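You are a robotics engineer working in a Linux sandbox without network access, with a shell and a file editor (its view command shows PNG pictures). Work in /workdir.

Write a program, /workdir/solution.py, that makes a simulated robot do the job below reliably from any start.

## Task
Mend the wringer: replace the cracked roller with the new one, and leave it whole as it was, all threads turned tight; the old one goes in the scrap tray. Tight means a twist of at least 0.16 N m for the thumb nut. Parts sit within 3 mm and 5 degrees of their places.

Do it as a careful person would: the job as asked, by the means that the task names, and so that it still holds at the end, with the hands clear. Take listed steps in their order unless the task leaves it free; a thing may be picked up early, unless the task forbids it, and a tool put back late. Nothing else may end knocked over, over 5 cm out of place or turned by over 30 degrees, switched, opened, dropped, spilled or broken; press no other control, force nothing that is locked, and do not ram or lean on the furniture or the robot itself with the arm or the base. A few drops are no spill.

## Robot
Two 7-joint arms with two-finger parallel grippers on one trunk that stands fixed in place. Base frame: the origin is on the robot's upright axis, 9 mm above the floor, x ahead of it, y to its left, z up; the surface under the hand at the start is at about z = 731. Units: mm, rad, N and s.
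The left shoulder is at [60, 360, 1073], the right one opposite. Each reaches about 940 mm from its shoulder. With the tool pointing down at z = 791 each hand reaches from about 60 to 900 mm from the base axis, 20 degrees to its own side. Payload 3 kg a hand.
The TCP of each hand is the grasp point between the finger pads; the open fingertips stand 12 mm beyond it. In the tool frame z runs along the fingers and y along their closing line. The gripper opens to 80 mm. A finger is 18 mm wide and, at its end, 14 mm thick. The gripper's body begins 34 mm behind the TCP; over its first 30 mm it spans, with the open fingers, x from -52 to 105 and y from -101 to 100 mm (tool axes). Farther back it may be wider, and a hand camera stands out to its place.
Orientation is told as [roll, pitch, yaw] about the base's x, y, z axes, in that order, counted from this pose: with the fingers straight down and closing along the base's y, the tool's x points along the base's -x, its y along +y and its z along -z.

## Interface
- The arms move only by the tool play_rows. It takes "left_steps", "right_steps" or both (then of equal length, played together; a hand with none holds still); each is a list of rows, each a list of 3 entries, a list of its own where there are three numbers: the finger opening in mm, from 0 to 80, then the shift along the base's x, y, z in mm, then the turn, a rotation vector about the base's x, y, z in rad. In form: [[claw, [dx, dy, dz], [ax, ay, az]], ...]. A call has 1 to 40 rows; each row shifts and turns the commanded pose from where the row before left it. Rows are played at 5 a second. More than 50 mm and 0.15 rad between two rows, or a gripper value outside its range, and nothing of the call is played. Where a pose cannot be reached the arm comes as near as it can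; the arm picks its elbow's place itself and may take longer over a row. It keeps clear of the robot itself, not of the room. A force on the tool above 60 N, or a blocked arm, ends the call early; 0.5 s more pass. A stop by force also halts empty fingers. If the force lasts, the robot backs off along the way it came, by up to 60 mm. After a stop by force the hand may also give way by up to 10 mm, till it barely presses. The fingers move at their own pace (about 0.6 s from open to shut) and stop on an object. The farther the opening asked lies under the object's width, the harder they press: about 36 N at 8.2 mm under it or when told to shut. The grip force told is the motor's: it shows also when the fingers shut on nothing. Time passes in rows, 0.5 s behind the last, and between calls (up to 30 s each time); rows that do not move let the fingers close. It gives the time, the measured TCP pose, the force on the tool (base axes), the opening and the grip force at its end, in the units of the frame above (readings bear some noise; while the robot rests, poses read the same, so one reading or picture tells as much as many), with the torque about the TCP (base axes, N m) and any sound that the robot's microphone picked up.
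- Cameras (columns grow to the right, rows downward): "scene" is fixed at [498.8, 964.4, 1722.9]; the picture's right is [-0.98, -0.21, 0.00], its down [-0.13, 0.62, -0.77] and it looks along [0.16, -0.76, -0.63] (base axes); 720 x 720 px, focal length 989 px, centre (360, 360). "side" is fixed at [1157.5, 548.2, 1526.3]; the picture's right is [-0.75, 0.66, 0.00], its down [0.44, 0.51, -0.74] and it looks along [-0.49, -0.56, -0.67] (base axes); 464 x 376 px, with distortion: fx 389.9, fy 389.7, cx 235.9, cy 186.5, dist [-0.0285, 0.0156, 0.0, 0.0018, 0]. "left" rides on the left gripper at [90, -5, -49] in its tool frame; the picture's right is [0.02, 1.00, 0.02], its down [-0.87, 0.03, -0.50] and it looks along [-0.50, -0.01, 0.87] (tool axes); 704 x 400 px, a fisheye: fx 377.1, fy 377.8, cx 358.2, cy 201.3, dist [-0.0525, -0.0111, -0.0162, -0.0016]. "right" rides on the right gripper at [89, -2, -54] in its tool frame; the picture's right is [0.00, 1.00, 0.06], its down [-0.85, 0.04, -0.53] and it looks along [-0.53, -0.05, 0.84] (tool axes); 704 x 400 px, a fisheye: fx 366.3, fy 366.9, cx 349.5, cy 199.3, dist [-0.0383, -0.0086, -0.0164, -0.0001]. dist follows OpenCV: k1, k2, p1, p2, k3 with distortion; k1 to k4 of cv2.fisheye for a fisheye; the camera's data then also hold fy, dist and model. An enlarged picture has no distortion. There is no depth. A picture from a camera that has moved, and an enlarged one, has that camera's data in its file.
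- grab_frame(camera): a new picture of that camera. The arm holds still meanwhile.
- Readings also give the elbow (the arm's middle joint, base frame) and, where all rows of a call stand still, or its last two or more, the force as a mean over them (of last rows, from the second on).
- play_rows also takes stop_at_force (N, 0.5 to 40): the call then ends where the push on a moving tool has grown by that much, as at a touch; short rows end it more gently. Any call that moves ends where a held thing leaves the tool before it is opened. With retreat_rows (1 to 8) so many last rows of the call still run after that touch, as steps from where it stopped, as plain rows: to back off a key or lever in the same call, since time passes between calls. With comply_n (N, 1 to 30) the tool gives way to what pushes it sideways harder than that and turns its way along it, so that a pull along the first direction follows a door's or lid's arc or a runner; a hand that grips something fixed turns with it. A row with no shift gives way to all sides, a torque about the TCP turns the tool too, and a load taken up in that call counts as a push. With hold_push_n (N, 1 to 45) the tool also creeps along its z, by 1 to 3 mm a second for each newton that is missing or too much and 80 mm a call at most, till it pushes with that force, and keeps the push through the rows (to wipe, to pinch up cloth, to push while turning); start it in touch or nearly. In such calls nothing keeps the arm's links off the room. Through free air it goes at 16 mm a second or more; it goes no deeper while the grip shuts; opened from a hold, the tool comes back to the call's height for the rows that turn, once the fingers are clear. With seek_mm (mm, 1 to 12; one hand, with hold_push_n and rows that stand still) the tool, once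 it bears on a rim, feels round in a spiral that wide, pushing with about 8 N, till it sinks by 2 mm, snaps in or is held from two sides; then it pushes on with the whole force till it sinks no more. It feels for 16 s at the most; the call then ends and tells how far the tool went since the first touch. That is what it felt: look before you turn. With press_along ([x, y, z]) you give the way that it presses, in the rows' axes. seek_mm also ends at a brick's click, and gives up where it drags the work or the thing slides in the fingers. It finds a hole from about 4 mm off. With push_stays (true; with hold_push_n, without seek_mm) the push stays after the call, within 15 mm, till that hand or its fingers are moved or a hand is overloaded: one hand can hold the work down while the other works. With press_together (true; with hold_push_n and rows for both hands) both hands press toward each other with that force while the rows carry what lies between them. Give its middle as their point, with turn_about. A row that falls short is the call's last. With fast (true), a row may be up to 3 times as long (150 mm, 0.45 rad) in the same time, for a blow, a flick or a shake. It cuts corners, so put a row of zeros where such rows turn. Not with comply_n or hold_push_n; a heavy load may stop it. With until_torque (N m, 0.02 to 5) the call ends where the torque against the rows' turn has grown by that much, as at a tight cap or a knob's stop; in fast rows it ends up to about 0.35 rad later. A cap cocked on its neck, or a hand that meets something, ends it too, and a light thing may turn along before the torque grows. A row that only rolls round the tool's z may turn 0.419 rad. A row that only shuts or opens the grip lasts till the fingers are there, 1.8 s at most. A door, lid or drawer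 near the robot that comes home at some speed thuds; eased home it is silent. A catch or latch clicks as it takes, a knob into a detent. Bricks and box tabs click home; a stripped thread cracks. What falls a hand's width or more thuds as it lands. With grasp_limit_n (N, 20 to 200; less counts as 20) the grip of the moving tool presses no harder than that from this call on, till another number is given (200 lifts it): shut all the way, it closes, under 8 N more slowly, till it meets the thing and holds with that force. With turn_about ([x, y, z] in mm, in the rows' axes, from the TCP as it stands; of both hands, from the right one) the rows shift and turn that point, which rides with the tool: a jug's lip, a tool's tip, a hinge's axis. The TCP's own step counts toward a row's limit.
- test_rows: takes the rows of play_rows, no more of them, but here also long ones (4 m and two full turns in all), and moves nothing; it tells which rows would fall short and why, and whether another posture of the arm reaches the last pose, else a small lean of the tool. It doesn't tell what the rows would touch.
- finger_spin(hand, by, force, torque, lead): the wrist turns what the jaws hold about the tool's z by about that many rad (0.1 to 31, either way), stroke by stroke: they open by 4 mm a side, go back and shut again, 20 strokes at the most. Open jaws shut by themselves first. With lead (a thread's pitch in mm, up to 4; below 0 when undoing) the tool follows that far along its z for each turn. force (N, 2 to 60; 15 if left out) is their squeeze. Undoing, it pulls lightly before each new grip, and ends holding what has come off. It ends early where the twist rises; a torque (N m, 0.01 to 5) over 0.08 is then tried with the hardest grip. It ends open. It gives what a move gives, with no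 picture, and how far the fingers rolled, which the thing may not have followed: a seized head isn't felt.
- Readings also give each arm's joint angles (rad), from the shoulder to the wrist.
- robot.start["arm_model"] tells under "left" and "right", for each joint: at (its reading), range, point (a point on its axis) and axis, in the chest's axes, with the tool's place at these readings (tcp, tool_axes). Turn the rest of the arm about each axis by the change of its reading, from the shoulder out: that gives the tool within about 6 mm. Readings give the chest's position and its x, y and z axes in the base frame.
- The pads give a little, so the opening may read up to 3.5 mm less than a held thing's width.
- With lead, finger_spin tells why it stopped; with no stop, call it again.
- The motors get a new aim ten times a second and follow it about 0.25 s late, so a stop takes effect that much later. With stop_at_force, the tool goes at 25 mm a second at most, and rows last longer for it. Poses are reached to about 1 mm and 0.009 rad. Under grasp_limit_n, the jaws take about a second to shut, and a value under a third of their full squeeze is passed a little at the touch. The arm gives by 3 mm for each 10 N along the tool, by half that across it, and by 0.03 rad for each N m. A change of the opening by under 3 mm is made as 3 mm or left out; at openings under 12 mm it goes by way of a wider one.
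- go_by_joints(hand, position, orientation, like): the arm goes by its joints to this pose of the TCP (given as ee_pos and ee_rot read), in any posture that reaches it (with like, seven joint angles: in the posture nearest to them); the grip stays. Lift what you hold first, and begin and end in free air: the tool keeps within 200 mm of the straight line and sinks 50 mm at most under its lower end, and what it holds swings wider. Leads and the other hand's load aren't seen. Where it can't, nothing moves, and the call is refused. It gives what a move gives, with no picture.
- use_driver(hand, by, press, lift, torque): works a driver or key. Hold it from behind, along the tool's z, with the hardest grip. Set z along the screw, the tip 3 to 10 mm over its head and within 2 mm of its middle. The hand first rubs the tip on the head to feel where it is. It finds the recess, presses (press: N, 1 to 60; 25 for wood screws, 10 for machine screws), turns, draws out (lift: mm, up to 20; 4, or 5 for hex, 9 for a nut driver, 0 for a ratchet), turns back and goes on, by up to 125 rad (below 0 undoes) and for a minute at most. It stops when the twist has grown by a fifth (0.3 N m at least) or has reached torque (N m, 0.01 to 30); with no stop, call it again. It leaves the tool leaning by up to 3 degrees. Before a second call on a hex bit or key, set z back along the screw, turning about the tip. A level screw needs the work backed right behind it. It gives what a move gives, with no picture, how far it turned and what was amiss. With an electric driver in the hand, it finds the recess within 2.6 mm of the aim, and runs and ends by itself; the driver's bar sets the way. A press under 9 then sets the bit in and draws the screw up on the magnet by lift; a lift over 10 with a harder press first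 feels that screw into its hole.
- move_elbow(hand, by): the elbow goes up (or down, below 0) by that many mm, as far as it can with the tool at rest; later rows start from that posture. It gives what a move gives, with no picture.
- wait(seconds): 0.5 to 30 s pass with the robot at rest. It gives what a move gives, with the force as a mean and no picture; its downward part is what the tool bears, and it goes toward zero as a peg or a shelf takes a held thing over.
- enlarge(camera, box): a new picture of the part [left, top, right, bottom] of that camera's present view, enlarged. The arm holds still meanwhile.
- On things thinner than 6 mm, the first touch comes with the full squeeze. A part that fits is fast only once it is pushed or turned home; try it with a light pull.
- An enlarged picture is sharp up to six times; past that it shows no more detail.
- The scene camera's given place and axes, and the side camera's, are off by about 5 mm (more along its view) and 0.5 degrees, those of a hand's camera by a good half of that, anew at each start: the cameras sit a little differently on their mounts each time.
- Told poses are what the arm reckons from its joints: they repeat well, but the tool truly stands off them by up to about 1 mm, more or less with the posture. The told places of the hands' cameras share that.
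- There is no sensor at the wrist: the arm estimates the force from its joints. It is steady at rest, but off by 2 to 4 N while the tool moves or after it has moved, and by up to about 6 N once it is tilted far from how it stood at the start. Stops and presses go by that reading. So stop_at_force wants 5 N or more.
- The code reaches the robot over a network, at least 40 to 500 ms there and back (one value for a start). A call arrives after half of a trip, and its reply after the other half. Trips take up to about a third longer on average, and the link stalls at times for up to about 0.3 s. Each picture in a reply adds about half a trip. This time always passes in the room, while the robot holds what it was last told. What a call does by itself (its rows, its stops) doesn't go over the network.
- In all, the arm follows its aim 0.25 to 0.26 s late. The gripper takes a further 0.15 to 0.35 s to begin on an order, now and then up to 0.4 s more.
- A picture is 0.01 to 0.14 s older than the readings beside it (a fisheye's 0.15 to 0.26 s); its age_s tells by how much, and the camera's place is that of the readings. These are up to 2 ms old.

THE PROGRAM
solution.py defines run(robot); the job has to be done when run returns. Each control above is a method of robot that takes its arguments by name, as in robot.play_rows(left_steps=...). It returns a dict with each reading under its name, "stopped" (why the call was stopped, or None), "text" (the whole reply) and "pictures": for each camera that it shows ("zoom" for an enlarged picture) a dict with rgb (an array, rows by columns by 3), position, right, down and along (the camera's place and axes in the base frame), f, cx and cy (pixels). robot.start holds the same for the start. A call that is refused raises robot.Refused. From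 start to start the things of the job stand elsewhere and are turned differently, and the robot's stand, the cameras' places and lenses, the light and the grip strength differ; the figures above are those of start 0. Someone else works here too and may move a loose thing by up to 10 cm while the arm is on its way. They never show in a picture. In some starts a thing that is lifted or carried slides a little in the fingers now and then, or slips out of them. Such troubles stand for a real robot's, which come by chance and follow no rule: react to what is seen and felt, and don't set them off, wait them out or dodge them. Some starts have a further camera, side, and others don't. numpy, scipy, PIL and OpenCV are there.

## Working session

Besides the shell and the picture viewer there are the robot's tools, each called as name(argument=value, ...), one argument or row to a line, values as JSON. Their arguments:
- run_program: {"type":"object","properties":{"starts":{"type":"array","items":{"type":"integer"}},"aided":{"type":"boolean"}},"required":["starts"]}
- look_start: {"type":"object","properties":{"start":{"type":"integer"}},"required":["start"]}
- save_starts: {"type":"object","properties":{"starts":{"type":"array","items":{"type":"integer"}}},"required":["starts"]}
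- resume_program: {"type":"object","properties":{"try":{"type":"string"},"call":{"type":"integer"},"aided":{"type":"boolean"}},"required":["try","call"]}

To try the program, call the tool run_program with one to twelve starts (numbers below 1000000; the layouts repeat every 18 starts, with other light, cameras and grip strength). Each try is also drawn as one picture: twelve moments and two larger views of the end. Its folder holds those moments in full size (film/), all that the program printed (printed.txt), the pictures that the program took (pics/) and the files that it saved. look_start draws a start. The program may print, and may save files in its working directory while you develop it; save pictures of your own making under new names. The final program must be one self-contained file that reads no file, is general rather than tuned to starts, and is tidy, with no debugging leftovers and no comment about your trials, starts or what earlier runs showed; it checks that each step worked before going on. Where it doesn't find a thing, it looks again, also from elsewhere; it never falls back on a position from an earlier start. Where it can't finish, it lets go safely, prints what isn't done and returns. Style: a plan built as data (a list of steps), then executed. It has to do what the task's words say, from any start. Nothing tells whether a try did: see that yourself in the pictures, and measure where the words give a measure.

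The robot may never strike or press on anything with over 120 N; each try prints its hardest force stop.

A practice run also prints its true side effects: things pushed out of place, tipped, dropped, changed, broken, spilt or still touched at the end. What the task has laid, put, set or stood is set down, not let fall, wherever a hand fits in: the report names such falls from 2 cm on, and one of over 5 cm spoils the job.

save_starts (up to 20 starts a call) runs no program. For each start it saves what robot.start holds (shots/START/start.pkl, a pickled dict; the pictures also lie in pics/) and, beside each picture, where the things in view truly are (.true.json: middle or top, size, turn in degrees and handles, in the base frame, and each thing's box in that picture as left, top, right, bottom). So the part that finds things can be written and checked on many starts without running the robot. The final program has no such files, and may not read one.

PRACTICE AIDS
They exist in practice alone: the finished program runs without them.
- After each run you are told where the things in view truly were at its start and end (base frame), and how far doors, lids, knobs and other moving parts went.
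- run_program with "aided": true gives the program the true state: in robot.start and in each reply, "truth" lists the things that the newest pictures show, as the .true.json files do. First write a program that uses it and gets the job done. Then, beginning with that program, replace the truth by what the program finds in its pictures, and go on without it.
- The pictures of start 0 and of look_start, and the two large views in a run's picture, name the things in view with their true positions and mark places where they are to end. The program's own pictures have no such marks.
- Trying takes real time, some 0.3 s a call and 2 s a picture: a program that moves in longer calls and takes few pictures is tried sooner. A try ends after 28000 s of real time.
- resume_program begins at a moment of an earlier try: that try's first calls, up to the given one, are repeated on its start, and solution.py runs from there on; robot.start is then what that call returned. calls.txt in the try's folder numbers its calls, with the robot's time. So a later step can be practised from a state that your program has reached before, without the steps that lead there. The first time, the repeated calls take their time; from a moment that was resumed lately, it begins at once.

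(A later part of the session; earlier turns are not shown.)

```bash
cd /workdir && cat src/f_job.py | sed -n 420,740p
```

```text
                    allowed &= norm((FLOOR_PLAN - place(other.pose))[..., :2]) > 2.6 * margin
            allowed[::2] = allowed[:, ::2] = False
            points = FLOOR_PLAN[allowed]
            costs = norm((points - place(part.seat))[:, :2]) - 2 * np.minimum(room[allowed], 70)
            for index in np.argsort((costs[:, None] + 40 * np.abs(spins)).ravel()):
                point, spin = points[index // len(spins)], spins[index % len(spins)]
                facing = turn(z=spin + (arm.bearing(point) if part.round else yaw) - heading(rest @ inv(held)))
                pose = part.resting(point, facing @ rest, bench)
                hand = pose @ inv(held)
                if (room[cells(apply(pose, spine))].min() > margin - 14 and arm.strain(hand) == 0
                        and arm.clearances(hand, 50, obstacles).min() > 2
                        and arm.clearances(hand, 50, known).min() > 10
                        and any(self.easiest(taker, part, pose, grasp, known)[0] < 0.8 for taker, grasp in takers
                                if taker.stretch(shift(*place(hand))) < REACH - 20)):
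                    yield pose

    def free_place(self):
        """The best place on the bench for the load."""
        for pose in self.free_places(self.arm, self.load, self.held, heading(self.arm.pose)):
            if self.can_go(pose @ inv(self.held)):
                return pose
        raise Trouble(f"there is no room on the bench for the {self.load.name}")

    def set_down(self, pose, start=10):
        """Stand the load in this pose. Gives how much higher than that it came to bear."""
        self.go(raised(pose @ inv(self.held), start + 25))
        self.arm.lower(self.arm.hover(pose @ inv(self.check_grip()), start))
        return (self.arm.pose @ self.held)[2, 3] - pose[2, 3]

    def put_down(self, pose):
        """Leave the load on the bench; elsewhere, if that place turns out to be taken."""
        part, early = self.load, self.set_down(pose)
        if early > 7:
            self.vacant[norm((FLOOR_PLAN - place(pose))[..., :2]) < 40] = False
            pose, self.source = self.free_place(), None
            early = self.set_down(pose)
        self.let_go()
        part.pose = shift(*(place(part.pose) - place(pose))[:2]) @ pose
        part.astray |= abs(early) > 7
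        part.failures = []

    def put_back(self):
        self.load.astray = True
        self.put_down(self.free_place() if self.source is None else self.source)

    # ------------------------------------------------------------ the nuts

    def sweep(self, nut):
        """The yaws between which the hand turns the nut; a leaning hand reaches only part of the way round."""
        if nut.grasp[2, 0] > 0.01:
            return nut.arm.bearing(place(nut.tight)) + np.array([-1.05, 1.05])
        return nut.arm.middle_yaw(place(nut.tight)) + np.array([-2.095, 2.095])

    def on_nut(self, nut, yaw, turns):
        """The hand's pose on the nut when that is so many turns from tight."""
        return nut.undone(turns) @ turn(z=yaw) @ nut.grasp

    def swing(self, nut, start, end):
        """Swing the hand round the nut from one yaw to another; shut fingers take it along."""
        count = int(abs(end - start) / (0.31 if nut.grasp[2, 0] > 0.01 else 0.42)) + 1
        after = nut.turns + (end - start) / (2 * np.pi) * (nut.arm.opening == 0)
        poses = [self.on_nut(nut, *values) for values in np.linspace([start, nut.turns], [end, after], count + 1)]
        nut.arm.play([nut.arm.aim] + poses[1:], fast=True)
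        nut.turns = max(after, 0)

    def stroke(self, nut, start, end):
        """Grip the nut and turn it. Fingers that still hold it open and swing back first."""
        arm = nut.arm
        if abs(wrap(heading(arm.aim) - start)) > 0.3:
            arm.opening = nut.width + 11
            self.swing(nut, arm.angles(arm.aim)[5], start)
            if not arm.in_step():
                arm.move(self.on_nut(nut, start, nut.turns))
        arm.opening = 0
        self.swing(nut, start, end)
        if abs(arm.width - nut.width) > 4:
            nut.seated = False
            raise Trouble(f"the {nut.name} is not between the fingers")

    def reach_nut(self, nut, yaw, squeeze):
        arm = self.use(nut.arm)
        arm.opening = nut.width + 14
        self.go(raised(self.on_nut(nut, yaw, nut.turns), 25))
        arm.jaws(arm.opening, grasp_limit_n=squeeze)
        if arm.feel(self.on_nut(nut, yaw, nut.turns), force=9):
            raise Trouble(f"the fingers met something beside the {nut.name}")

    def unscrew(self, nut):
        """Turn the nut till it follows a light pull."""
        arm = nut.arm
        low, high = self.sweep(nut)
        self.reach_nut(nut, low, FULL_GRIP)
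        while nut.turns < 2 * THREAD_TURNS:
            self.stroke(nut, low, high)
            if nut.turns > THREAD_TURNS - 3:
                before, aim = arm.pose, arm.aim
                arm.play([at_height(aim, before[2, 3] + 4)] * 2)
                if arm.pose[2, 3] > before[2, 3] + 2:
                    nut.turns = nut.thread = nut.thread or min(nut.turns, THREAD_TURNS)
                    nut.seat = nut.undone(nut.thread - 0.3)
                    return self.take(nut, arm.pose @ inv(nut.grasp))
                arm.play([aim])
        nut.turns = 0
        raise Trouble(f"the {nut.name} does not come off")

    def run_down(self, nut, attempt):
        """Start the nut on its stud and turn it till it is nearly home."""
        arm = nut.arm
        low, high = self.sweep(nut)
        self.install(nut, attempt)
        nut.turns = nut.thread - 0.3
        self.reach_nut(nut, high, GENTLE_GRIP)
        while nut.turns > 0.3:
            self.stroke(nut, high, low)
        arm.jaws(nut.width + 14)
        arm.move(raised(arm.aim, 30))

    def tighten(self, nut, attempt):
        """Turn the nut till the pads ride over its corners, and measure the twist that this takes."""
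        arm = nut.arm
        low, high = self.sweep(nut)
        if not nut.seated:
            self.run_down(nut, attempt)
        self.reach_nut(nut, high, GENTLE_GRIP if attempt < 2 else FULL_GRIP)
        for _ in range(round(4 * 2 * np.pi / (high - low))):
            self.stroke(nut, high, low + 0.55)
            readings = []
            for yaw in np.linspace(low + 0.55, low, 9)[1:]:
                arm.play([self.on_nut(nut, yaw, 0)])
                readings.append((arm.twist, arm.width))
            arm.jaws(nut.width + 11)
            twists, widths = np.transpose(readings)
            if twists.max() - arm.twist > TIGHT and np.ptp(widths) > (0.2 if attempt else 0.35):
                return self.check_home(nut)
        raise Trouble(f"the {nut.name} does not get tight")

    def check_home(self, nut):
        """See that the nut sits as low as it did at first, as it does only if all parts under it are home."""
        arm = nut.arm
        arm.opening = 70
        arm.move(raised(arm.aim, 22), pace=8)
        pose, sure = fit(arm.look(nut.shape.bulk(nut.tight, 8)), nut.shape, nut.tight, freedoms([X, Y, UP]), [4, 4, 10])
        if sure < SURE or pose[2, 3] > nut.tight[2, 3] + 2.5:
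            raise Trouble(f"the {nut.name} is not home")

    # ------------------------------------------------------------ the steps

    def take_out(self, part, goal):
        """Get the part into a hand, from its seat or from the bench. Seen in neither, it is felt for in its seat."""
        if self.load is part:
            return
        if self.load:
            self.put_back()
        there, pose = self.look_in_seat(part) if part.seated else (False, None)
        part.seated = not part.handled
        if not there:
            try:
                return self.fetch(part, goal)
            except Missing:
                _, pose = self.look_in_seat(part)
        if isinstance(part, Nut) and pose[2, 3] < part.seat[2, 3] + 2.5:
            self.unscrew(part)
        else:
            self.go(raised(pose @ part.grasp, 50))
            self.close_on(part, pose, part.grasp)
        self.lift(part.entry + 16)

    def look_in_seat(self, part):
        """Whether the part is in its seat, and its pose; one that fell back may have stuck higher in its guides."""
        arm = self.use(part.arm)
        arm.opening = 70
        _, seat = self.easiest(arm, part, part.seat, part.grasp, self.wringer.bulk)
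        if not part.handled:
            return True, seat
        self.go(raised(seat @ part.grasp, 50 + part.entry))
        view = arm.look(part.shape.bulk(raised(seat, part.entry / 2), 8 + part.entry / 2))
        if part.round:
            ways, spans = freedoms([X, Y, UP]), [6, 6, 9]
        else:
            ways, spans = freedoms([UP], [part.seat[:3, 1]]), [part.entry / 4 + 4, 0.16]
        sure, pose = surest(fit(view, part.shape, raised(seat, share * part.entry), ways, spans)[::-1]
                            for share in (0, 0.75))
        return sure > SURE, pose if sure > 1.5 * SURE else seat

    def remove(self, part, _):
        self.take_out(part, part.seat)
        self.put_down(self.free_place())

    def scrap(self, part, attempt):
        tray = self.parts["tray"]
        if attempt and not self.load:
            self.find(tray)
        floor = shift(z=TRAY_WALL * tray.scale + part.foot)
        self.assign(part, tray.pose @ floor)
        self.take_out(part, tray.pose @ floor)
        self.find(tray)
        _, pose = cheapest((cost + norm(aside) / 100, pose) for aside in box([-10, 0, 10], [-18, 0, 18], [0])
                           for cost, pose in [self.easiest(self.arm, part, tray.pose @ shift(*aside) @ floor,
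                                                           inv(self.held), self.wringer.bulk)])
        if self.arm.strain(pose @ inv(self.held)) > 2:
            self.put_down(self.free_place())
            raise Trouble("the tray is out of reach")
        if self.set_down(pose, TRAY_HEIGHT + 8) > 8:
            tray.astray = True
            raise Trouble("the roller did not come down on the tray's floor")
        self.let_go()
        self.find(tray)
        if (np.abs(place(inv(tray.pose) @ part.pose))[:2] > [45, 35]).any():
            raise Trouble("the roller is not in the tray")

    def install(self, part, attempt):
        """Fetch the part and lower it into its seat; where it is blocked, try a little to either side."""
        self.take_out(part, part.seat)
        arm = self.arm
        _, seat = self.easiest(arm, part, part.seat, inv(self.held), self.wringer.bulk)
        self.go(raised(seat @ inv(self.held), part.entry + 22))
        aside = SWAY * self.wringer.pose[:3, attempt % 2]
        for offset in (0 * aside, aside, -aside):
            slide = gap(self.held_at_first, self.check_grip())
            if norm(slide[:3]) > 7 or norm(slide[3:]) > 0.12:
                break
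            self.slide_in(shift(*offset) @ seat @ inv(self.held), part.entry)
            miss = gap(seat, arm.pose @ self.check_grip())
            if -6 < miss[2] < 2.8 and norm(miss[3:]) < (0.06 if part.end else 0.12):
                self.let_go()
                part.seated = True
                return
            arm.move(at_height(arm.aim, (seat @ inv(self.held))[2, 3] + part.entry + 18), pace=12)
        self.put_back()
        raise Trouble(f"the {part.name} does not go into its seat as it was held")

    def slide_in(self, target, entry):
        """Circle while sinking through the mouth of the guides, then go down till the load bears."""
        arm = self.arm
        target = arm.hover(target, entry + 7)
        circles = np.tile(ring(SWAY, 0, 8), (3, 1)) + np.linspace(entry + 2, entry - 3.5, 24)[:, None] * UP
        arm.play([raised(target, entry + 4)] + [shift(*point) @ target for point in circles], stop_at_force=16)
        for _ in range(2):
            arm.lower(target)
            if not 1.2 < arm.pose[2, 3] - target[2, 3] < entry / 2:
                break

    def recover(self, attempt):
        """After trouble: free the hand. What fell near its seat may be back in it."""
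        arm, part = self.arm, self.load
        if not arm.load_width:
            if part:
                pose, self.load = arm.pose @ self.held, None
                part.seated, part.astray = norm(gap(part.seat, pose)[:2]) < 140, True
                part.pose = part.resting(place(pose), turn(z=heading(pose)), self.wringer.bench)
            arm.jaws(min(80, arm.width + 14))
        arm.feel(arm.drawn_in(raised(arm.aim, 40)), force=20)
        if self.load and (self.source is not None or attempt == ATTEMPTS // 2):
            self.put_back()

    def stand_clear(self, _, attempt):
        """Leave whatever is still held on the bench, if need be where there is most room, and draw both hands back."""
        if self.load and attempt < 2:
            self.put_back()
        elif self.load:
            near = norm((FLOOR_PLAN - self.arm.shoulder)[..., :2]) < REACH + 20 * (4 - attempt)
            point = FLOOR_PLAN[near][self.room(self.obstacles(self.load))[near].argmax()]
            pose = self.arm.pose @ self.held
            self.set_down(self.load.resting(point, shift(*-place(pose)) @ pose, self.wringer.bench), 60)
            self.let_go()
        if self.wringer:
            self.send_home(self.use(self.arm))


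PLAN = [
    (Job.find_wringer, None),
    (Job.survey_bench, None),
    (Job.remove, "left nut"),
    (Job.remove, "right nut"),
    (Job.remove, "bar"),
    (Job.remove, "right block"),
    (Job.remove, "left block"),
    (Job.scrap, "old roller"),
    (Job.install, "new roller"),
    (Job.install, "left block"),
    (Job.install, "right block"),
    (Job.install, "bar"),
    (Job.run_down, "right nut"),
    (Job.run_down, "left nut"),
    (Job.tighten, "left nut"),
    (Job.tighten, "right nut"),
    (Job.stand_clear, None),
]


def title(step):
    action, name = step
    return f"{action.__name__.replace('_', ' ')} {name or ''}".strip()


def carry_out(job, step):
    """Try the step till it has worked. Tells whether it has."""
    action, name = step
    for attempt in range(ATTEMPTS):
        try:
            if job.troubled:
                job.troubled = False
                job.recover(attempt)
            action(job, job.parts.get(name), attempt)
            return True
        except Exception as trouble:
            job.troubled = True
            print(f"{title(step)}: {trouble}")
    return False


def run(robot):
    job = Job(robot)
    for number, step in enumerate(PLAN):
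        if not carry_out(job, step):
            carry_out(job, PLAN[-1])
            print("Not done:", ", ".join(map(title, PLAN[number:-1] or PLAN[-1:])))
            return
    print("The wringer is mended.")
```

```bash
cd /workdir && cat src/d_arm.py src/e_things.py
```

```text
# ---------------------------------------------------------------- the arms
# A hand's axes: the fingers point along -z and close along y; the camera sits on the side of -x.

FINGERTIP = 12.3
NEAREST, REACH = 340.0, 695.0
SHOULDER_RANGE, WRIST_RANGE = 2.1, 2.6
UPRIGHT_POSTURE = [0.0, 0.0, 0.0, 2.0, 0.0, 1.15, 0.0]


def hand_blocks(opening):
    """Opposite corners of the fingers, the gripper's body, the camera and the wrist."""
    fingers = [([-9, y, -FINGERTIP], [9, y + 14, 34]) for y in (opening / 2, -opening / 2 - 14)]
    return [*fingers, ([-40, -101, 34], [40, 101, 120]), ([-107, -45, 48], [53, 45, 120]),
            ([-62, -62, 120], [62, 62, 300])]


def lowest(hand, opening):
    """The height of the hand's lowest corner."""
    return min(apply(hand, box(*np.transpose(block)))[:, 2].min() for block in hand_blocks(opening))


def centred(pose, middle):
    """A part's pose in the hand, as flat fingers hold it: with its middle between them, and square to them."""
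    across = pose[:3, np.abs(pose[1, :3]).argmax()]
    square = nudged(pose, np.r_[0, 0, 0, np.cross(across * np.sign(across[1]), Y)])
    return shift(y=-apply(square, middle)[1]) @ square


class Arm:
    def __init__(self, robot, name):
        self.robot, self.name = robot, name
        self.side = 1 if name == "left" else -1
        self.shoulder = np.add(robot.start["chest position"], [60, 360 * self.side, 0])
        self.home = shift(*self.shoulder) @ shift(NEAREST, 110 * self.side, 10)
        self.inward = turn(x=-self.side * np.pi / 2) @ turn(z=np.pi / 4)
        self.note(robot.start)
        self.aim = self.pose
        self.opening = 80.0
        self.load_width = None
        self.steady = True
        self.lens = robot.start["pictures"][name]
        self.mount = inv(self.pose) @ camera_pose(self.lens)
        self.correction, self.gauged = np.eye(4), False
        self.cast = None

    def note(self, reply):
        self.pose = from_angles([*reply[f"{self.name}_ee_pos"], *reply[f"{self.name}_ee_rot"]])
        self.width = reply[f"{self.name}_grip_width"]
        self.twist = reply[f"{self.name}_torque"][2]
        self.spin = np.abs(reply[f"{self.name}_joint angles"][0:3:2]).max()

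    def wrist(self, pose):
        """Where the forearm ends when the hand is in this pose."""
        top = apply(pose, 207 * UP)
        inward = np.cross(np.cross(pose[:3, 2], self.shoulder - top), pose[:3, 2])
        return top + 88 * inward / norm(inward)

    def stretch(self, pose):
        return norm(self.wrist(pose) - self.shoulder)

    def clearances(self, pose, opening, points):
        """How far each of the points is from the hand in this pose."""
        x, y, z = apply(inv(pose), points).T
        blocks = [np.max([x0 - x, x - x1, y0 - y, y - y1, z0 - z, z - z1], 0)
                  for (x0, y0, z0), (x1, y1, z1) in hand_blocks(opening)]
        return np.min([*blocks, norm(points - self.wrist(pose)) - 65], 0)

    def bearing(self, point):
        return np.arctan2(point[1] - self.shoulder[1], point[0] - self.shoulder[0])

    def middle_yaw(self, point):
        """The hand's yaw at this point when the last joint is in the middle of its range."""
        return self.bearing(point) - self.side * np.pi / 4

    def wound(self, pose):
        return abs(wrap(heading(pose) - self.middle_yaw(place(pose))))

    def strain(self, pose):
        """0 for an easy pose, about 1 at the end of the arm's range, and more beyond it."""
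        return max(0, self.stretch(pose) - REACH) / 15 + max(0, self.wound(pose) - WRIST_RANGE) / 0.2

    def effort(self, pose):
        """The cost of working in this pose; an arm whose camera is not gauged is a last resort."""
        return self.strain(pose) + self.stretch(pose) / 2000 + self.wound(pose) / 10 + 1.5 * (not self.gauged)

    def drawn_in(self, pose):
        """The pose, moved toward the shoulder as far as it is out of reach."""
        back = max(0, self.stretch(pose) - REACH - 5)
        return shift(*apply(turn(z=self.bearing(place(pose))), -back * X)) @ pose

    def angles(self, pose):
        roll, pitch, yaw = Rotation.from_matrix(pose[:3, :3]).as_euler("xyz")
        middle = self.middle_yaw(place(pose))
        return np.r_[place(pose), roll, pitch, middle + wrap(yaw - middle)]

    def path(self, targets, pace):
        poses, last = [], self.angles(self.aim)
        for end in map(self.angles, targets):
            count = int(max(norm(end[:3] - last[:3]) / pace, np.abs(end[3:] - last[3:]).sum() / 0.145)) + 1
            poses += [from_angles(values) for values in np.linspace(last, end, count + 1)[1:]]
            last = end
        return poses

    def rows(self, poses):
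        steps = map(gap, poses, poses[1:])
        return [[float(self.opening), step[:3].tolist(), step[3:].tolist()] for step in steps]

    def play(self, poses, **options):
        """Play one row for each pose. Tells whether all of them were played."""
        for first in range(0, len(poses), 40):
            batch = [self.aim, *poses[first:first + 40]]
            reply = self.robot.play_rows(**{f"{self.name}_steps": self.rows(batch)}, **options)
            self.aim = batch[-1]
            self.note(reply)
            self.steady = False
            if reply["stopped"]:
                self.aim = self.pose
                self.pause()
            self.check_load()
            if reply["stopped"]:
                return False
        return True

    def check_load(self):
        if self.load_width and self.width < self.load_width - 5:
            self.load_width = None
            raise Trouble("it slipped out of the fingers")

    def pause(self):
        if not self.steady:
            self.note(self.robot.wait(seconds=0.5))
            self.steady = True

    def move(self, *targets, pace=45.0):
        """Go through free air, and see to it that the hand arrives."""
        for _ in range(3):
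            if not self.play(self.path(targets, pace)):
                raise Trouble(f"the {self.name} hand was stopped on its way")
            if self.in_step():
                return
            targets = targets[-1:]
        if norm(place(self.pose) - place(targets[-1])) > 4:
            raise Trouble(f"the {self.name} hand cannot reach {place(targets[-1]).round()}")

    def in_step(self):
        """Whether the free hand stands where it was sent. If not, go on from where it stands."""
        miss = gap(self.aim, self.pose)
        if norm(miss[:3]) < 1.6 and norm(miss[3:]) < 0.016:
            return True
        self.pause()
        self.aim = self.pose
        return False

    def route(self, target, level):
        """Up to the level, across, and down to the target, in short steps at the end."""
        rise = max(level - target[2, 3], 0)
        stops = [at_height(self.aim, max(level, self.aim[2, 3])), raised(target, rise)]
        stops += [raised(target, z) for z in (48, 36, 24, 12) if z < rise]
        return [*map(self.drawn_in, stops), target]

    def travel(self, target, level):
        """Follow the route, and once more if the upper arm spins round on the way."""
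        for _ in range(2):
            if self.spin > SHOULDER_RANGE:
                self.unwind(level)
            self.move(*self.route(target, level))
            if self.spin <= SHOULDER_RANGE:
                return

    def unwind(self, level):
        """Turn the shoulder's joints back to the middle of their ranges, where the upper arm stands upright."""
        point = self.shoulder + [555, 0, 40]
        self.move(*self.route(shift(*point), level))
        with contextlib.suppress(self.robot.Refused):
            self.robot.move_elbow(hand=self.name, by=150)
        with contextlib.suppress(self.robot.Refused):
            self.note(self.robot.go_by_joints(hand=self.name, position=point.tolist(), orientation=[0, 0, 0],
                                              like=UPRIGHT_POSTURE))
        self.aim = self.pose

    def reaches(self, *targets):
        poses = [self.aim] + self.path(targets, 80)
        poses = [poses[int(n)] for n in np.linspace(0, len(poses) - 1, min(len(poses), 40))]
        reply = self.robot.test_rows(**{f"{self.name}_steps": self.rows(poses)})
        return "fall short" not in reply["text"]

    def feel(self, *targets, force=8.0, pace=5.0):
        """Move till something is touched. Tells whether something was."""
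        return not self.play(self.path(targets, pace), stop_at_force=force)

    def hover(self, target, height):
        """Go to that height over the target. Gives the aim that makes up for the arm's sideways lag there."""
        self.move(raised(target, height), pace=12)
        return nudged(target, gap(self.pose, self.aim) * [1, 1, 0, 1, 1, 1])

    def lower(self, target):
        """Come down till something bears the hand, gently near the target. Tells whether something does."""
        heights = [*np.arange(self.aim[2, 3] - target[2, 3] - 1, 4, -3), *np.arange(3, -5, -1.2), -7, -10, -13]
        return self.feel(*[raised(target, z) for z in heights], force=7)

    def jaws(self, opening, **options):
        self.opening = opening
        self.load_width = None
        self.play([self.aim] * 2, **options)
        self.steady = True

    def screens(self):
        """What the hand hides from its own camera: the two fingers and the gripper's body."""
        inner = self.width / 2
        fingers = [np.vstack([box([-10, 10], [s * (inner - 0.5), s * (inner + 15)], [-13.3, 8]),
                              box([-12, 12], [s * (inner + 8), s * (inner + 30)], [30, 45])]) for s in (-1, 1)]
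        return [apply(self.pose, corners) for corners in [*fingers, box([-33, 50], [-100, 0, 100], [33, 45])]]

    def glance(self):
        """The hand camera's whole picture."""
        self.pause()
        return View(self.robot.grab_frame(camera=self.name)["pictures"][self.name], self.correction, self.screens())

    def look(self, points):
        """A square of the hand camera's picture around the points, enlarged."""
        self.pause()
        size = np.array(self.lens["rgb"].shape[1::-1])
        pixels = np.clip(to_pixels(self.lens, apply(inv(self.pose @ self.mount @ self.correction), points)), 0, size)
        side = int(np.clip(np.ptp(pixels, axis=0).max(), 100, size.min()))
        left, top = np.clip((pixels.min(0) + pixels.max(0) - side) / 2, 0, size - side).astype(int).tolist()
        reply = self.robot.enlarge(camera=self.name, box=[left, top, left + side, top + side])
        return View(reply["pictures"]["zoom"], self.correction, self.screens(), self.cast)


# ---------------------------------------------------------------- the things

LEVEL = freedoms([X, Y], [UP])
QUARTERS = np.arange(4) * np.pi / 2
MAKESHIFT = 2.0     # the cost from which on a grasp serves only to lay a part elsewhere


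class Part:
    """A thing with a shape and a pose; one that belongs in the wringer also has a seat and an arm that serves it."""

    round = False           # about its z
    end = 0.0               # how far from the middle its end is, if the hand that holds it cannot see that far
    entry = 0.0             # how far over its seat it enters its guides
    certain = 0.5           # the sureness of a fit that ends a search for it
    rests = (np.eye(4),)    # the ways in which it can lie on the bench, the proper one first

    def __init__(self, name, shape, scale, seat=None):
        self.name, self.shape, self.scale = name, shape.scaled(scale), scale
        self.end, self.entry = self.end * scale, self.entry * scale
        self.seat = self.pose = seat
        self.seated = seat is not None
        self.handled = False    # it has been out of its seat
        self.astray = False     # it may not lie as its pose says
        self.width = self.shape.high[1] - self.shape.low[1]
        self.foot = -self.shape.low[2]
        self.arm = self.grasp = None
        self.failures = []      # arms and grasps that did not get it
        self.tried = []         # points of the doubtful places where it has been sought

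    def girth(self, grasp):
        """Its width between the fingers."""
        return np.ptp(self.shape.corners @ grasp[:3, 1])

    def symmetries(self):
        """Turns that leave the part as it is."""
        return [np.eye(4)]

    def lookalikes(self):
        """The turns among which a picture has to decide when the part is found lying about."""
        return [np.eye(4)]

    def patch(self):
        """The level, length and width of the patch of colour that it makes on the bench."""
        length, width, height = np.ptp(self.shape.solids[0], axis=0)
        return height / 2, length, width

    def resting(self, point, turned, z):
        """The pose in which the part, so turned, rests on the level z with its middle over the point."""
        pose = shift(*point) @ turned @ shift(*-self.shape.middle)
        return raised(pose, z - apply(pose, self.shape.corners)[:, 2].min())


class Nut(Part):
    round = True
    entry = 7.0
    rests = (np.eye(4), turn(x=np.pi))

    def __init__(self, *args):
        super().__init__(*args)
        self.tight = shift(*place(self.seat))
        self.turns = self.thread = 0.0      # turns from tight: now, and where it comes off

    def undone(self, turns):
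        return raised(self.tight, np.clip(turns, 0, THREAD_TURNS) * THREAD_PITCH * self.scale)

    def symmetries(self):
        return [turn(z=yaw) for yaw in np.arange(16) * np.pi / 8]

    def grasps(self, pose):
        """Poses of the hand on the part, each with a cost; leaning the hand gains reach or room."""
        top = turn(x=np.pi) @ shift(z=10.5) if pose[2, 2] < 0 else shift(z=NUT_TOP * self.scale + 2.5)
        return [(0, top), (0.7, top @ shift(z=1.75) @ turn(y=-0.35)),
                (MAKESHIFT, top @ shift(-8, 0, 2) @ turn(y=-0.55)), (MAKESHIFT, top @ shift(8, 0, 2) @ turn(y=0.9))]


class Block(Part):
    entry = 23.0
    rests = (np.eye(4), turn(y=np.pi / 2), turn(x=np.pi / 2))

    def lookalikes(self):
        return [turn(z=yaw) @ rest for rest in self.rests for yaw in QUARTERS]

    def patch(self):
        return self.scale * np.array([18, 44, 32])

    def grasps(self, pose):
        if pose[2, 2] > 0.5:
            return [(cost + lean, turn(z=yaw) @ shift(z=8 * self.scale + up) @ turn(y=-lean))
                    for cost, yaw in zip(2 * [0, MAKESHIFT], QUARTERS) for lean, up in ((0, 1), (0.15, 3.5), (0.35, 2))]
        # A toppled block is gripped aslant, to stand it up; or from above, even askew, to lay it where there is room.
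        aslant = [(0, shift(-4.5, 0, 2.3) @ turn(y=-0.7)), (0.2, shift(4.5, 0, 1.5) @ turn(y=1.05))]
        top = shift(4.5, 0, -16 * self.scale) @ turn(y=np.pi / 2)
        above = [(MAKESHIFT + abs(lean) + 2 * abs(skew), top @ turn(z=yaw + skew) @ turn(y=lean) @ shift(z=back))
                 for yaw in QUARTERS for skew in np.linspace(-0.62, 0.62, 5)
                 for lean, back in ((0, 0), (-0.55, 7), (0.5, 4), (0.95, 7))]
        return [(cost, turn(z=yaw) @ grasp) for yaw in QUARTERS for cost, grasp in aslant + above
                if (pose @ turn(z=yaw) @ grasp)[2, 2] > 0.5]


class Bar(Part):
    end = 170.0
    entry = 28.0

    def grasps(self, pose):
        return [(lean + along / 150, turn(z=yaw) @ shift(-along, 0, 7.5 * self.scale + 0.5) @ turn(y=-lean))
                for yaw in QUARTERS[::2] for lean in (0, 0.08, 0.15) for along in (0, 20, 40)]


class Roller(Part):
    end = 100.0
    entry = 33.0
    certain = 0.36

    def lookalikes(self):
        return [turn(y=0.16 * steps) for steps in (0, -1, 1, -2, 2, -3, 3, -4, 4)]

    def symmetries(self):
        return [turn(z=yaw) @ turn(x=roll) for yaw in QUARTERS[::2] for roll in np.linspace(-0.65, 0.65, 11)]

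    def grasps(self, pose):
        return [(cost + abs(along) / 40, shift(along, 0, 3) @ turn(y=lean))
                for cost, lean in ((0, 0.08), (0.7, -0.18), (0.8, 0.3)) for along in (0, -18, 18, -36, 36)]


class Wringer:
    def __init__(self, pose, scale):
        self.pose, self.scale = pose, scale
        self.bench = pose[2, 3]
        self.top = self.bench + STUD_TOP * scale
        self.posts = [self.points([solid + s * STUD_X * X]) for s in (-1, 1)
                      for solid in (drum(4.8, POST_TOP, STUD_TOP, 0), drum(10.4, 100, POST_TOP, 0))]
        side = np.vstack([cloud([112, -42 + 0.18 * z, z], [128, 42 - 0.18 * z, z]) for z in range(10, 155, 12)]
                         + [tube(10.4, 10, POST_TOP) + STUD_X * X, tube(4, POST_TOP, STUD_TOP) + STUD_X * X])
        lower_roller = apply(shift(z=ROLLER_Z - 40) @ turn(y=np.pi / 2), tube(20, -100, 100))
        # A hand comes from above, so the room under the crank and under the bar's end is of no use to it.
        ends = cloud([-235, -13, 20], [-160, 13, 138]), cloud([160, -16, 20], [170, 16, POST_TOP])
        self.bulk = self.points([side, side * [-1, 1, 1], cloud([-182, -54, 9], [182, 54, 9]), lower_roller, *ends])
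        self.plan = apply(inv(pose), FLOOR_PLAN)
        self.surroundings = (np.abs(self.plan[..., :2] - [0, 45]) < [700, 195]).all(-1)

    def ground(self, point):
        """The height of what a thing lies on at this point: the wringer's base or the bench."""
        on_base = (np.abs(apply(inv(self.pose), point)[:2]) / self.scale < [BASE_LENGTH / 2, BASE_WIDTH / 2]).all()
        return self.bench + on_base * BASE_HEIGHT * self.scale

    def points(self, groups):
        return apply(self.pose, np.vstack(groups) * self.scale)

    def at(self, x, z):
        return self.pose @ shift(x * self.scale, 0, z * self.scale)

    def parts(self):
        k = self.scale
        parts = [Bar("bar", bar_shape(), k, self.at(0, BAR_Z)), Part("tray", tray_shape(), k),
                 Roller("old roller", roller_shape(is_light_wood), k, self.at(0, ROLLER_Z)),
                 Roller("new roller", roller_shape(is_white), k, self.at(0, ROLLER_Z))]
        for hand, s in zip(HANDS, (1, -1)):
            parts += [Nut(f"{hand} nut", nut_shape(), k, self.at(s * STUD_X, NUT_Z)),
                      Block(f"{hand} block", block_shape(), k, self.at(s * BLOCK_X, BLOCK_Z))]
        return {part.name: part for part in parts}


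def gauge(sights, touches, rough):
    """The wringer and the errors of the hand cameras, from sights of its two nuts and a touch on each.

    A sight is (nut, hand, the camera's told pose, the nut's place in the camera's axes at the rough scale);
    a touch is (nut, the height of its top). Nuts and hands are counted left, right.
    """
    def unpack(values):
        nuts = values[:6].reshape(2, 3)
        return nuts, norm(nuts[0] - nuts[1]) / (2 * STUD_X), [nudged(np.eye(4), e) for e in values[6:].reshape(2, 6)]

    def misses(values):
        nuts, scale, errors = unpack(values)
        out = [values[6:] / np.tile([2.5, 2.5, 6, 0.004, 0.004, 0.004], 2)]
        for nut, hand, told, seen in sights:
            expected, ray = apply(inv(told @ errors[hand]), nuts[nut]), seen / norm(seen)
            out += [np.cross(expected, ray) / 0.3, [(expected @ ray - norm(seen) * scale / rough.scale) / 1.0]]
        return np.concatenate(out + [[(nuts[nut, 2] + NUT_TOP * scale - top) / 0.15] for nut, top in touches])

    start = np.r_[place(rough.at(STUD_X, NUT_Z)), place(rough.at(-STUD_X, NUT_Z)), np.zeros(12)]
    best = least_squares(misses, start, x_scale="jac")
    nuts, scale, errors = unpack(best.x)
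    along = nuts[0] - nuts[1]
    if np.abs(best.fun).max() > 8 or abs(along[2]) > 3 or not 0.8 < scale < 1.15:
        raise Trouble("the measures of the nuts do not agree")
    pose = shift(*nuts.mean(0)) @ shift(z=-NUT_Z * scale) @ turn(z=np.arctan2(along[1], along[0]))
    return Wringer(pose, scale), errors
```

```bash
cd /workdir && cat src/a_geometry.py src/b_vision.py
```

```text
"""Mend the hand wringer: swap its cracked roller for the new one.

Every part is found by fitting its outline to pictures of the hand cameras, on the
bench before it is gripped and again in the fingers before it is fitted.
Lengths are in mm, angles in rad; poses are 4 x 4 matrices in the base frame.
"""
import contextlib
import itertools

import cv2
import numpy as np
from scipy.optimize import least_squares
from scipy.spatial.transform import Rotation

HANDS = ("left", "right")
X, Y, UP = np.eye(3)


class Trouble(Exception):
    """A step cannot be finished."""


class Missing(Trouble):
    """A part is nowhere on the bench."""


# ---------------------------------------------------------------- poses

def shift(x=0.0, y=0.0, z=0.0):
    pose = np.eye(4)
    pose[:3, 3] = x, y, z
    return pose


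def turn(x=0.0, y=0.0, z=0.0):
    pose = np.eye(4)
    pose[:3, :3] = Rotation.from_rotvec([x, y, z]).as_matrix()
    return pose


def from_angles(values):
    """The pose for x, y, z, roll, pitch and yaw."""
    return shift(*values[:3]) @ turn(z=values[5]) @ turn(y=values[4]) @ turn(x=values[3])


def inv(pose):
    return np.linalg.inv(pose)


def apply(pose, points):
    return np.asarray(points, float) @ pose[:3, :3].T + pose[:3, 3]


def place(pose):
    return pose[:3, 3].copy()


def heading(pose):
    return float(np.arctan2(pose[1, 0], pose[0, 0]))


def raised(pose, by):
    return shift(z=by) @ pose


def at_height(pose, z):
    return raised(pose, z - pose[2, 3])


def nudged(pose, step):
    """The pose shifted by step[:3] and turned about its own origin by step[3:], in base axes."""
    out = turn(*step[3:]) @ pose
    out[:3, 3] = pose[:3, 3] + step[:3]
    return out


def gap(start, end):
    """The step that nudges start into end."""
    spin = Rotation.from_matrix(end[:3, :3] @ start[:3, :3].T).as_rotvec()
    return np.r_[end[:3, 3] - start[:3, 3], spin]


def cheapest(options):
    """The option whose first entry, its cost, is least."""
    return min(options, key=lambda option: option[0])


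def surest(options):
    """The option whose first entry, its sureness, is greatest."""
    return max(options, key=lambda option: option[0])


def wrap(angle):
    return (angle + np.pi) % (2 * np.pi) - np.pi


def norm(vectors):
    return np.linalg.norm(vectors, axis=-1)


def ring(radius, z, count=48):
    angles = np.arange(count) * 2 * np.pi / count
    return np.c_[radius * np.cos(angles), radius * np.sin(angles), np.full(count, float(z))]


def drum(radius, low, high, bevel):
    """Corners of a cylinder about z with bevelled rims."""
    return np.vstack([ring(radius - bevel, low), ring(radius, low + bevel),
                      ring(radius, high - bevel), ring(radius - bevel, high)])


def box(xs, ys, zs):
    return np.array(list(itertools.product(xs, ys, zs)), float)


def cloud(low, high, pitch=12.0):
    """Points that fill the box between two corners."""
    return box(*[np.linspace(a, b, int(np.ceil((b - a) / pitch)) + 1) for a, b in zip(low, high)])


def tube(radius, low, high, pitch=12.0):
    """Points on the wall of a cylinder about z."""
    return np.vstack([ring(radius, z, 12) for z in np.linspace(low, high, int((high - low) / pitch) + 2)])


def slab(length, width, low, high, corner, bevel):
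    """Corners of a box with rounded upright edges and bevelled rims."""
    points = apply(turn(z=np.pi / 48), drum(corner, low, high, bevel))
    points[:, :2] += np.sign(points[:, :2]) * [length / 2 - corner, width / 2 - corner]
    return points


# ---------------------------------------------------------------- pictures

COARSE = 2.5
CELL = 5.0
UNSEEN = 0.2        # how likely a cell that is out of view has the colour sought
FLOOR_PLAN = np.moveaxis(np.mgrid[0:1250:CELL, -1100:1100:CELL, 0:1][..., 0], 0, 2)


def cells(points):
    """The indices of the floor plan's cells under the points."""
    index = np.round((points - FLOOR_PLAN[0, 0]) / CELL)[..., :2]
    return tuple(np.clip(index, 0, np.array(FLOOR_PLAN.shape[:2]) - 1).astype(int).T)


def distances(points, bare=True):
    """At each cell of the floor plan: how far it is from the points, and from the cells that are not bare."""
    free = np.ones(FLOOR_PLAN.shape[:2], np.uint8) * bare
    free[cells(points)] = 0
    return CELL * cv2.distanceTransform(free, cv2.DIST_L2, 5).clip(0, 1000)


def camera_pose(picture):
    axes = np.column_stack([picture["right"], picture["down"], picture["along"]])
    pose = shift(*picture["position"])
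    pose[:3, :3] = Rotation.from_matrix(axes).as_matrix()
    return pose


def to_pixels(lens, points):
    """Pixels of points that are given in the camera's axes."""
    side = np.maximum(norm(points[..., :2]), 1e-9)
    if lens.get("model") == "fisheye":
        angle = np.arctan2(side, points[..., 2])
        bent = angle * np.polyval([*lens["dist"][::-1], 1.0], np.minimum(angle, 1.2) ** 2)
    else:
        bent = side / np.maximum(points[..., 2], 0.02 * side)
        if "dist" in lens:
            bent = bent * np.polyval([lens["dist"][1], lens["dist"][0], 1.0], np.minimum(bent, 1.0) ** 2)
    focal = [lens["f"], lens.get("fy", lens["f"])]
    return points[..., :2] * (bent / side)[..., None] * focal + [lens["cx"], lens["cy"]]


def sample(image, pixels):
    """Values of an image at a table of pixels."""
    return cv2.remap(image, pixels.astype(np.float32), None, cv2.INTER_LINEAR, borderMode=cv2.BORDER_REPLICATE)


def ramp(values, zero, one):
    return np.clip((values - zero) / (one - zero), 0, 1).astype(np.float32)


def within(corners, pixels, margin=0.0):
    """Which pixels lie in the convex hull of the corners, grown by the margin."""
    hull = cv2.convexHull(corners.astype(np.float32))[:, 0].astype(float)
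    sides = np.roll(hull, -1, 0) - hull
    outward = sides[:, ::-1] * [1, -1] / np.maximum(norm(sides), 1e-9)[:, None]
    return (pixels @ outward.T - (hull * outward).sum(1)).max(-1) < margin


class View:
    """A picture with its camera. Its tones are log brightness, redness and yellowness, against the bench's."""

    def __init__(self, picture, correction=np.eye(4), screens=(), cast=None):
        self.lens = picture
        self.told = camera_pose(picture)
        self.pose = self.told @ correction
        self.screens = list(screens)
        smooth = cv2.GaussianBlur(np.asarray(picture["rgb"], np.float32), (0, 0), 1.0)
        red, green, blue = np.moveaxis(np.log(smooth + 10), 2, 0)
        tones = np.dstack([(red + green) / 2, 2 * (red - green), 1.5 * (green - blue)])
        usual = np.median(tones[::4, ::4], axis=(0, 1))
        self.cast = usual[1:] if cast is None else cast
        self.tones = tones - np.float32([usual[0], *self.cast])
        self.size = np.array(tones.shape[1::-1])

    def pixels(self, points):
        return to_pixels(self.lens, apply(inv(self.pose), points))

    def shows(self, pixels, margin=4):
        """Which pixels are in the picture and not behind a screen such as a finger."""
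        seen = ((pixels > margin) & (pixels < self.size - 1 - margin)).all(-1)
        if self.lens.get("model") == "fisheye":
            seen &= norm(pixels - [self.lens["cx"], self.lens["cy"]]) < 0.485 * self.size[0]
        for screen in self.screens:
            seen &= ~within(self.pixels(screen), pixels)
        return seen

    def from_above(self, measure, z):
        """A measure of the tones at each cell of the floor plan, on the level z; NaN where it is not seen."""
        pixels = self.pixels(FLOOR_PLAN + z * UP)
        return np.where(self.shows(pixels), sample(measure(self.tones), pixels), np.nan)


def footprint_match(plan, length, width, yaw):
    """At each cell: how well an oblong there is filled, and its surroundings are not."""
    cells = np.arange(-(length // CELL // 2) - 6, length // CELL // 2 + 7) * CELL
    local = apply(turn(z=-yaw), np.stack(np.meshgrid(cells, cells, [0], indexing="ij"), -1)[:, :, 0])
    outside = (np.abs(local[..., :2]) - [length / 2, width / 2]).max(-1)
    core, rim = outside < 0, (outside > 4) & (outside < 20)
    return cv2.filter2D(plan, -1, core / core.sum() - 0.7 * rim / rim.sum(), borderType=cv2.BORDER_CONSTANT)


def likely_places(views, layers, count=1, allowed=True):
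    """Scores and level poses of the best places for a stack of oblongs (tint, level, length, width)."""
    plans = []
    for tint, z, *_ in layers:
        maps = np.ma.masked_invalid([view.from_above(tint, z) for view in views])
        plans.append(maps.mean(0).filled(UNSEEN).astype(np.float32))
    yaws = np.arange(0, np.pi, 20 / layers[0][2])
    scores = np.array([np.mean([footprint_match(plan, *layer[2:], yaw) for plan, layer in zip(plans, layers)], 0)
                       for yaw in yaws])
    best, places = scores.max(0) * allowed, []
    for _ in range(count):
        cell = np.unravel_index(best.argmax(), best.shape)
        places.append((best[cell], shift(*FLOOR_PLAN[cell]) @ turn(z=yaws[scores[:, cell[0], cell[1]].argmax()])))
        best[norm(FLOOR_PLAN - FLOOR_PLAN[cell]) < 20 + layers[0][2] / 4] = -1
    return places


class Shape:
    """Convex solids, the flat marks on them (loop and the way it faces) and a test of their colour."""

    def __init__(self, solids, marks, tint, tolerance=0.3):
        self.solids, self.marks, self.tint, self.tolerance = solids, marks, tint, tolerance
        self.corners = np.vstack(solids)
        self.low, self.high = self.corners.min(0), self.corners.max(0)
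        self.middle = (self.low + self.high) / 2

    def scaled(self, by):
        marks = [(mark * by, way) for mark, way in self.marks]
        return Shape([solid * by for solid in self.solids], marks, self.tint, self.tolerance)

    def likeness(self, view):
        return 0.2 + 0.8 * self.tint(view.tones)

    def bulk(self, pose, margin=0.0):
        return apply(pose, cloud(self.low - margin, self.high + margin))

    def outline(self, view, pose, count):
        """Points on the visible edges, and beside each a point 1 mm farther out, in the shape's axes."""
        eye = inv(pose) @ view.pose
        hulls = [view.pixels(apply(pose, solid)) for solid in self.solids]
        marks = [m for m, way in self.marks if (place(eye) - m[0]) @ way > 0.15 * norm(place(eye) - m[0])]
        points, outward, weights = [np.zeros((0, 3))], [np.zeros((0, 2))], [np.zeros(0)]
        for number, corners in enumerate([*self.solids, *marks]):
            flat = view.pixels(apply(pose, corners)).astype(np.float32)
            loop = corners[cv2.convexHull(flat, returnPoints=False)[:, 0]]
            loop = np.vstack([loop, loop[:1]])
            along = np.r_[0, np.cumsum(norm(np.diff(loop, axis=0)))]
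            stations = np.linspace(0, along[-1], int(np.clip(2 * along[-1], 60, 900)))
            dense = np.column_stack([np.interp(stations, along, loop[:, k]) for k in range(3)])
            pixels = view.pixels(apply(pose, dense))
            sides = np.diff(pixels, axis=0)
            keep = view.shows(pixels[:-1]) & (norm(sides) > 1e-6)
            if number < len(hulls):
                for other in hulls[:number] + hulls[number + 1:]:
                    keep &= ~within(other, pixels[:-1], 1.0)
            points.append(dense[:-1][keep])
            outward.append(sides[keep][:, ::-1] * [1, -1] / norm(sides[keep])[:, None])
            weights.append(norm(sides[keep]))
        points, outward, weights = np.vstack(points), np.vstack(outward), np.cumsum(np.concatenate(weights))
        if len(points) < 12:
            return None
        chosen = np.searchsorted(weights, (np.arange(count) + 0.5) / count * weights[-1])
        return points[chosen], points[chosen] + outward[chosen] @ eye[:3, :2].T


def freedoms(shifts=(), turns=(), lever=(0, 0, 0)):
    """The steps that a fit may take: shifts along some directions, and turns about others at the end of a lever."""
    return np.array([[*d, 0, 0, 0] for d in shifts] + [[*np.cross(d, lever), *d] for d in turns], float)


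def contrast(view, likeness, edge, pose, steps, slack):
    """For each step from the pose: how well the outline parts the shape's colour from another."""
    spins = Rotation.from_rotvec(steps[:, 3:]).as_matrix() @ pose[:3, :3]
    origins = (place(pose) + steps[:, :3])[:, None]
    reach = slack * (edge[1] - edge[0])
    inner = view.pixels((edge[0] - reach) @ spins.transpose(0, 2, 1) + origins)
    outer = view.pixels((edge[0] + reach) @ spins.transpose(0, 2, 1) + origins)
    differs = ramp(norm(sample(view.tones, inner) - sample(view.tones, outer)), 0.04, 0.3)
    alike = sample(likeness, inner) * (1 - 0.5 * sample(likeness, outer))
    return (alike * differs * ((inner > 0) & (inner < view.size)).all(-1)).mean(1)


def lattice(counts):
    return np.array(list(itertools.product(*[range(-n, n + 1) for n in counts])), float)


def sensitivity(view, edge, pose, ways):
    """How far each outline point seems to move outward, in mm, for a unit step along each way."""
    pixels = view.pixels(apply(pose, edge[0]))
    normals = view.pixels(apply(pose, edge[1])) - pixels
    normals /= norm(normals)[:, None] ** 2
    return np.column_stack([((view.pixels(apply(nudged(pose, 1e-3 * way), edge[0])) - pixels) * normals).sum(1)
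                            for way in ways]) * 1e3


def rough_poses(view, shape, pose, ways, count):
    """The best few poses, well apart, on a grid of steps of up to one along each way."""
    edge = shape.outline(view, pose, 80)
    if edge is None:
        return []
    moves = sensitivity(view, edge, pose, ways) / COARSE
    counts = np.clip(np.ceil(1.6 * np.sqrt((moves ** 2).mean(0)) - 0.4), 0, 16).astype(int)
    while np.prod(2 * counts + 1) > 20000:
        counts[counts.argmax()] -= 1
    grid = lattice(counts) / np.maximum(counts, 1)
    merit = contrast(view, shape.likeness(view), edge, pose, grid @ ways, COARSE) - 0.01 * norm(grid)
    poses = []
    while len(poses) < count and merit.max() > 0:
        best = grid[merit.argmax()]
        poses.append(nudged(pose, best @ ways))
        merit[(((grid - best) @ moves.T) ** 2).mean(1) < 1] = 0
    return poses


def narrow_down(view, shape, pose, ways, slacks):
    """Go on to the best pose of ever finer grids."""
    likeness = shape.likeness(view)
    edge = shape.outline(view, pose, 120)
    for slack in slacks if edge else ():
        moves = sensitivity(view, edge, pose, ways) / slack
        values, axes = np.linalg.eigh(moves.T @ moves / len(moves) / 0.5 ** 2 + 25 * np.eye(len(ways)))
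        grid = lattice([4 if len(ways) < 4 else 2] * len(ways)) @ (axes / np.sqrt(values)).T
        merit = contrast(view, likeness, edge, pose, grid @ ways, slack) - 0.01 * norm(grid)
        pose = nudged(pose, grid[merit.argmax()] @ ways)
    return pose


def match_edges(view, shape, pose, slack):
    """Outline points, how many mm outside each the nearest sharp edge lies, and where there is one."""
    edge = shape.outline(view, pose, 160)
    if edge is None:
        return None
    pixels = view.pixels(apply(pose, edge[0]))
    normals = view.pixels(apply(pose, edge[1])) - pixels
    per_mm = norm(normals)[:, None]
    normals /= per_mm
    reach = np.maximum(slack * per_mm, 2.5)
    offsets = np.arange(-np.ceil(reach.max()) - 14, np.ceil(reach.max()) + 15)
    across = pixels[:, None] + offsets[:, None] * normals[:, None]
    profile = np.mean([sample(view.tones, across + aside * normals[:, None, ::-1] * [1, -1])
                       for aside in (-4, -2, 0, 2, 4)], 0)
    slope = norm(profile[:, 2:] - profile[:, :-2])
    before, middle, after = slope[:, :-2], slope[:, 1:-1], slope[:, 2:]
    offsets = offsets[2:-2]
    grain = np.quantile(slope, 0.3, axis=1)[:, None]
    peaks = (middle >= before) & (middle > after) & (middle > 0.02 + 2.5 * grain) & (np.abs(offsets) <= reach)
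    merit = peaks * np.sqrt(np.minimum(middle, 0.5)) * (1 - 0.5 * np.abs(offsets) / reach)
    best = np.arange(len(pixels)), merit.argmax(1)
    bend = np.maximum(2 * middle[best] - before[best] - after[best], 1e-6)
    found = offsets[best[1]] + np.clip((after[best] - before[best]) / (2 * bend), -0.5, 0.5)
    return edge, found / per_mm[:, 0], peaks[best]


def refine(view, shape, pose, ways, slacks):
    """Draw the outline onto the edges.

    Gives the pose, the share of the edges that bear out its least sure way, and a coarse step along that way.
    """
    stiffness = np.diag(np.where(norm(ways[:, 3:]) > 0, 20, 0.2))
    for slack in slacks:
        matches = match_edges(view, shape, pose, slack)
        if matches is None:
            return pose, 0.0, np.zeros(6)
        edge, misses, found = matches
        slopes = sensitivity(view, edge, pose, ways)
        step = np.zeros(len(ways))
        for _ in range(5):
            weighted = slopes.T * found / (1 + ((misses - slopes @ step) / (0.3 * slack)) ** 2)
            step = np.linalg.solve(weighted @ slopes + stiffness ** 2, weighted @ misses)
        pose = nudged(pose, step @ ways)
    agree = np.r_[found & (np.abs(misses - slopes @ step) < 0.8 * slack), np.ones(len(ways), bool)]
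    moves, sizes = np.linalg.qr(np.vstack([slopes, 5 * stiffness]))
    shares, axes = np.linalg.eigh(moves[agree].T @ moves[agree])
    return pose, shares[0], np.linalg.solve(sizes, axes[:, 0]) @ ways * COARSE / np.abs(moves @ axes[:, 0]).max()


def fit(view, shape, pose, ways, spans):
    """The pose of the shape within the spans of the given one, and how sure that is, from 0 to 1."""
    fine = max(shape.tolerance, 1.6 * norm(place(pose) - place(view.pose)) / view.lens["f"])
    spanned = ways * np.array(spans, float)[:, None]

    def finish(start):
        near, share, doubt = refine(view, shape, start, ways, fine * np.array([2.5, 2.0, 1.6]))
        edge = shape.outline(view, near, 120)
        if edge is None:
            return 0.0, pose, doubt
        parted, = contrast(view, shape.likeness(view), edge, near, np.zeros((1, 6)), 2 * fine)
        strayed = np.abs(gap(pose, near) @ np.linalg.pinv(spanned)).max()
        return float(share * np.sqrt(parted) / (1 + (0.6 * strayed) ** 4)), near, doubt

    starts = [narrow_down(view, shape, rough, spanned, np.geomspace(COARSE, fine, 5)[1:])
              for rough in rough_poses(view, shape, pose, spanned, 4)]
    best = surest(map(finish, [refine(view, shape, pose, ways, [COARSE, 0.6 * COARSE])[0], *starts]))
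    if best[0] < 0.5:
        best = surest([best] + [finish(nudged(best[1], by * best[2])) for by in (-2.4, -1.6, -0.8, 0.8, 1.6, 2.4)])
    return best[1], best[0]
```

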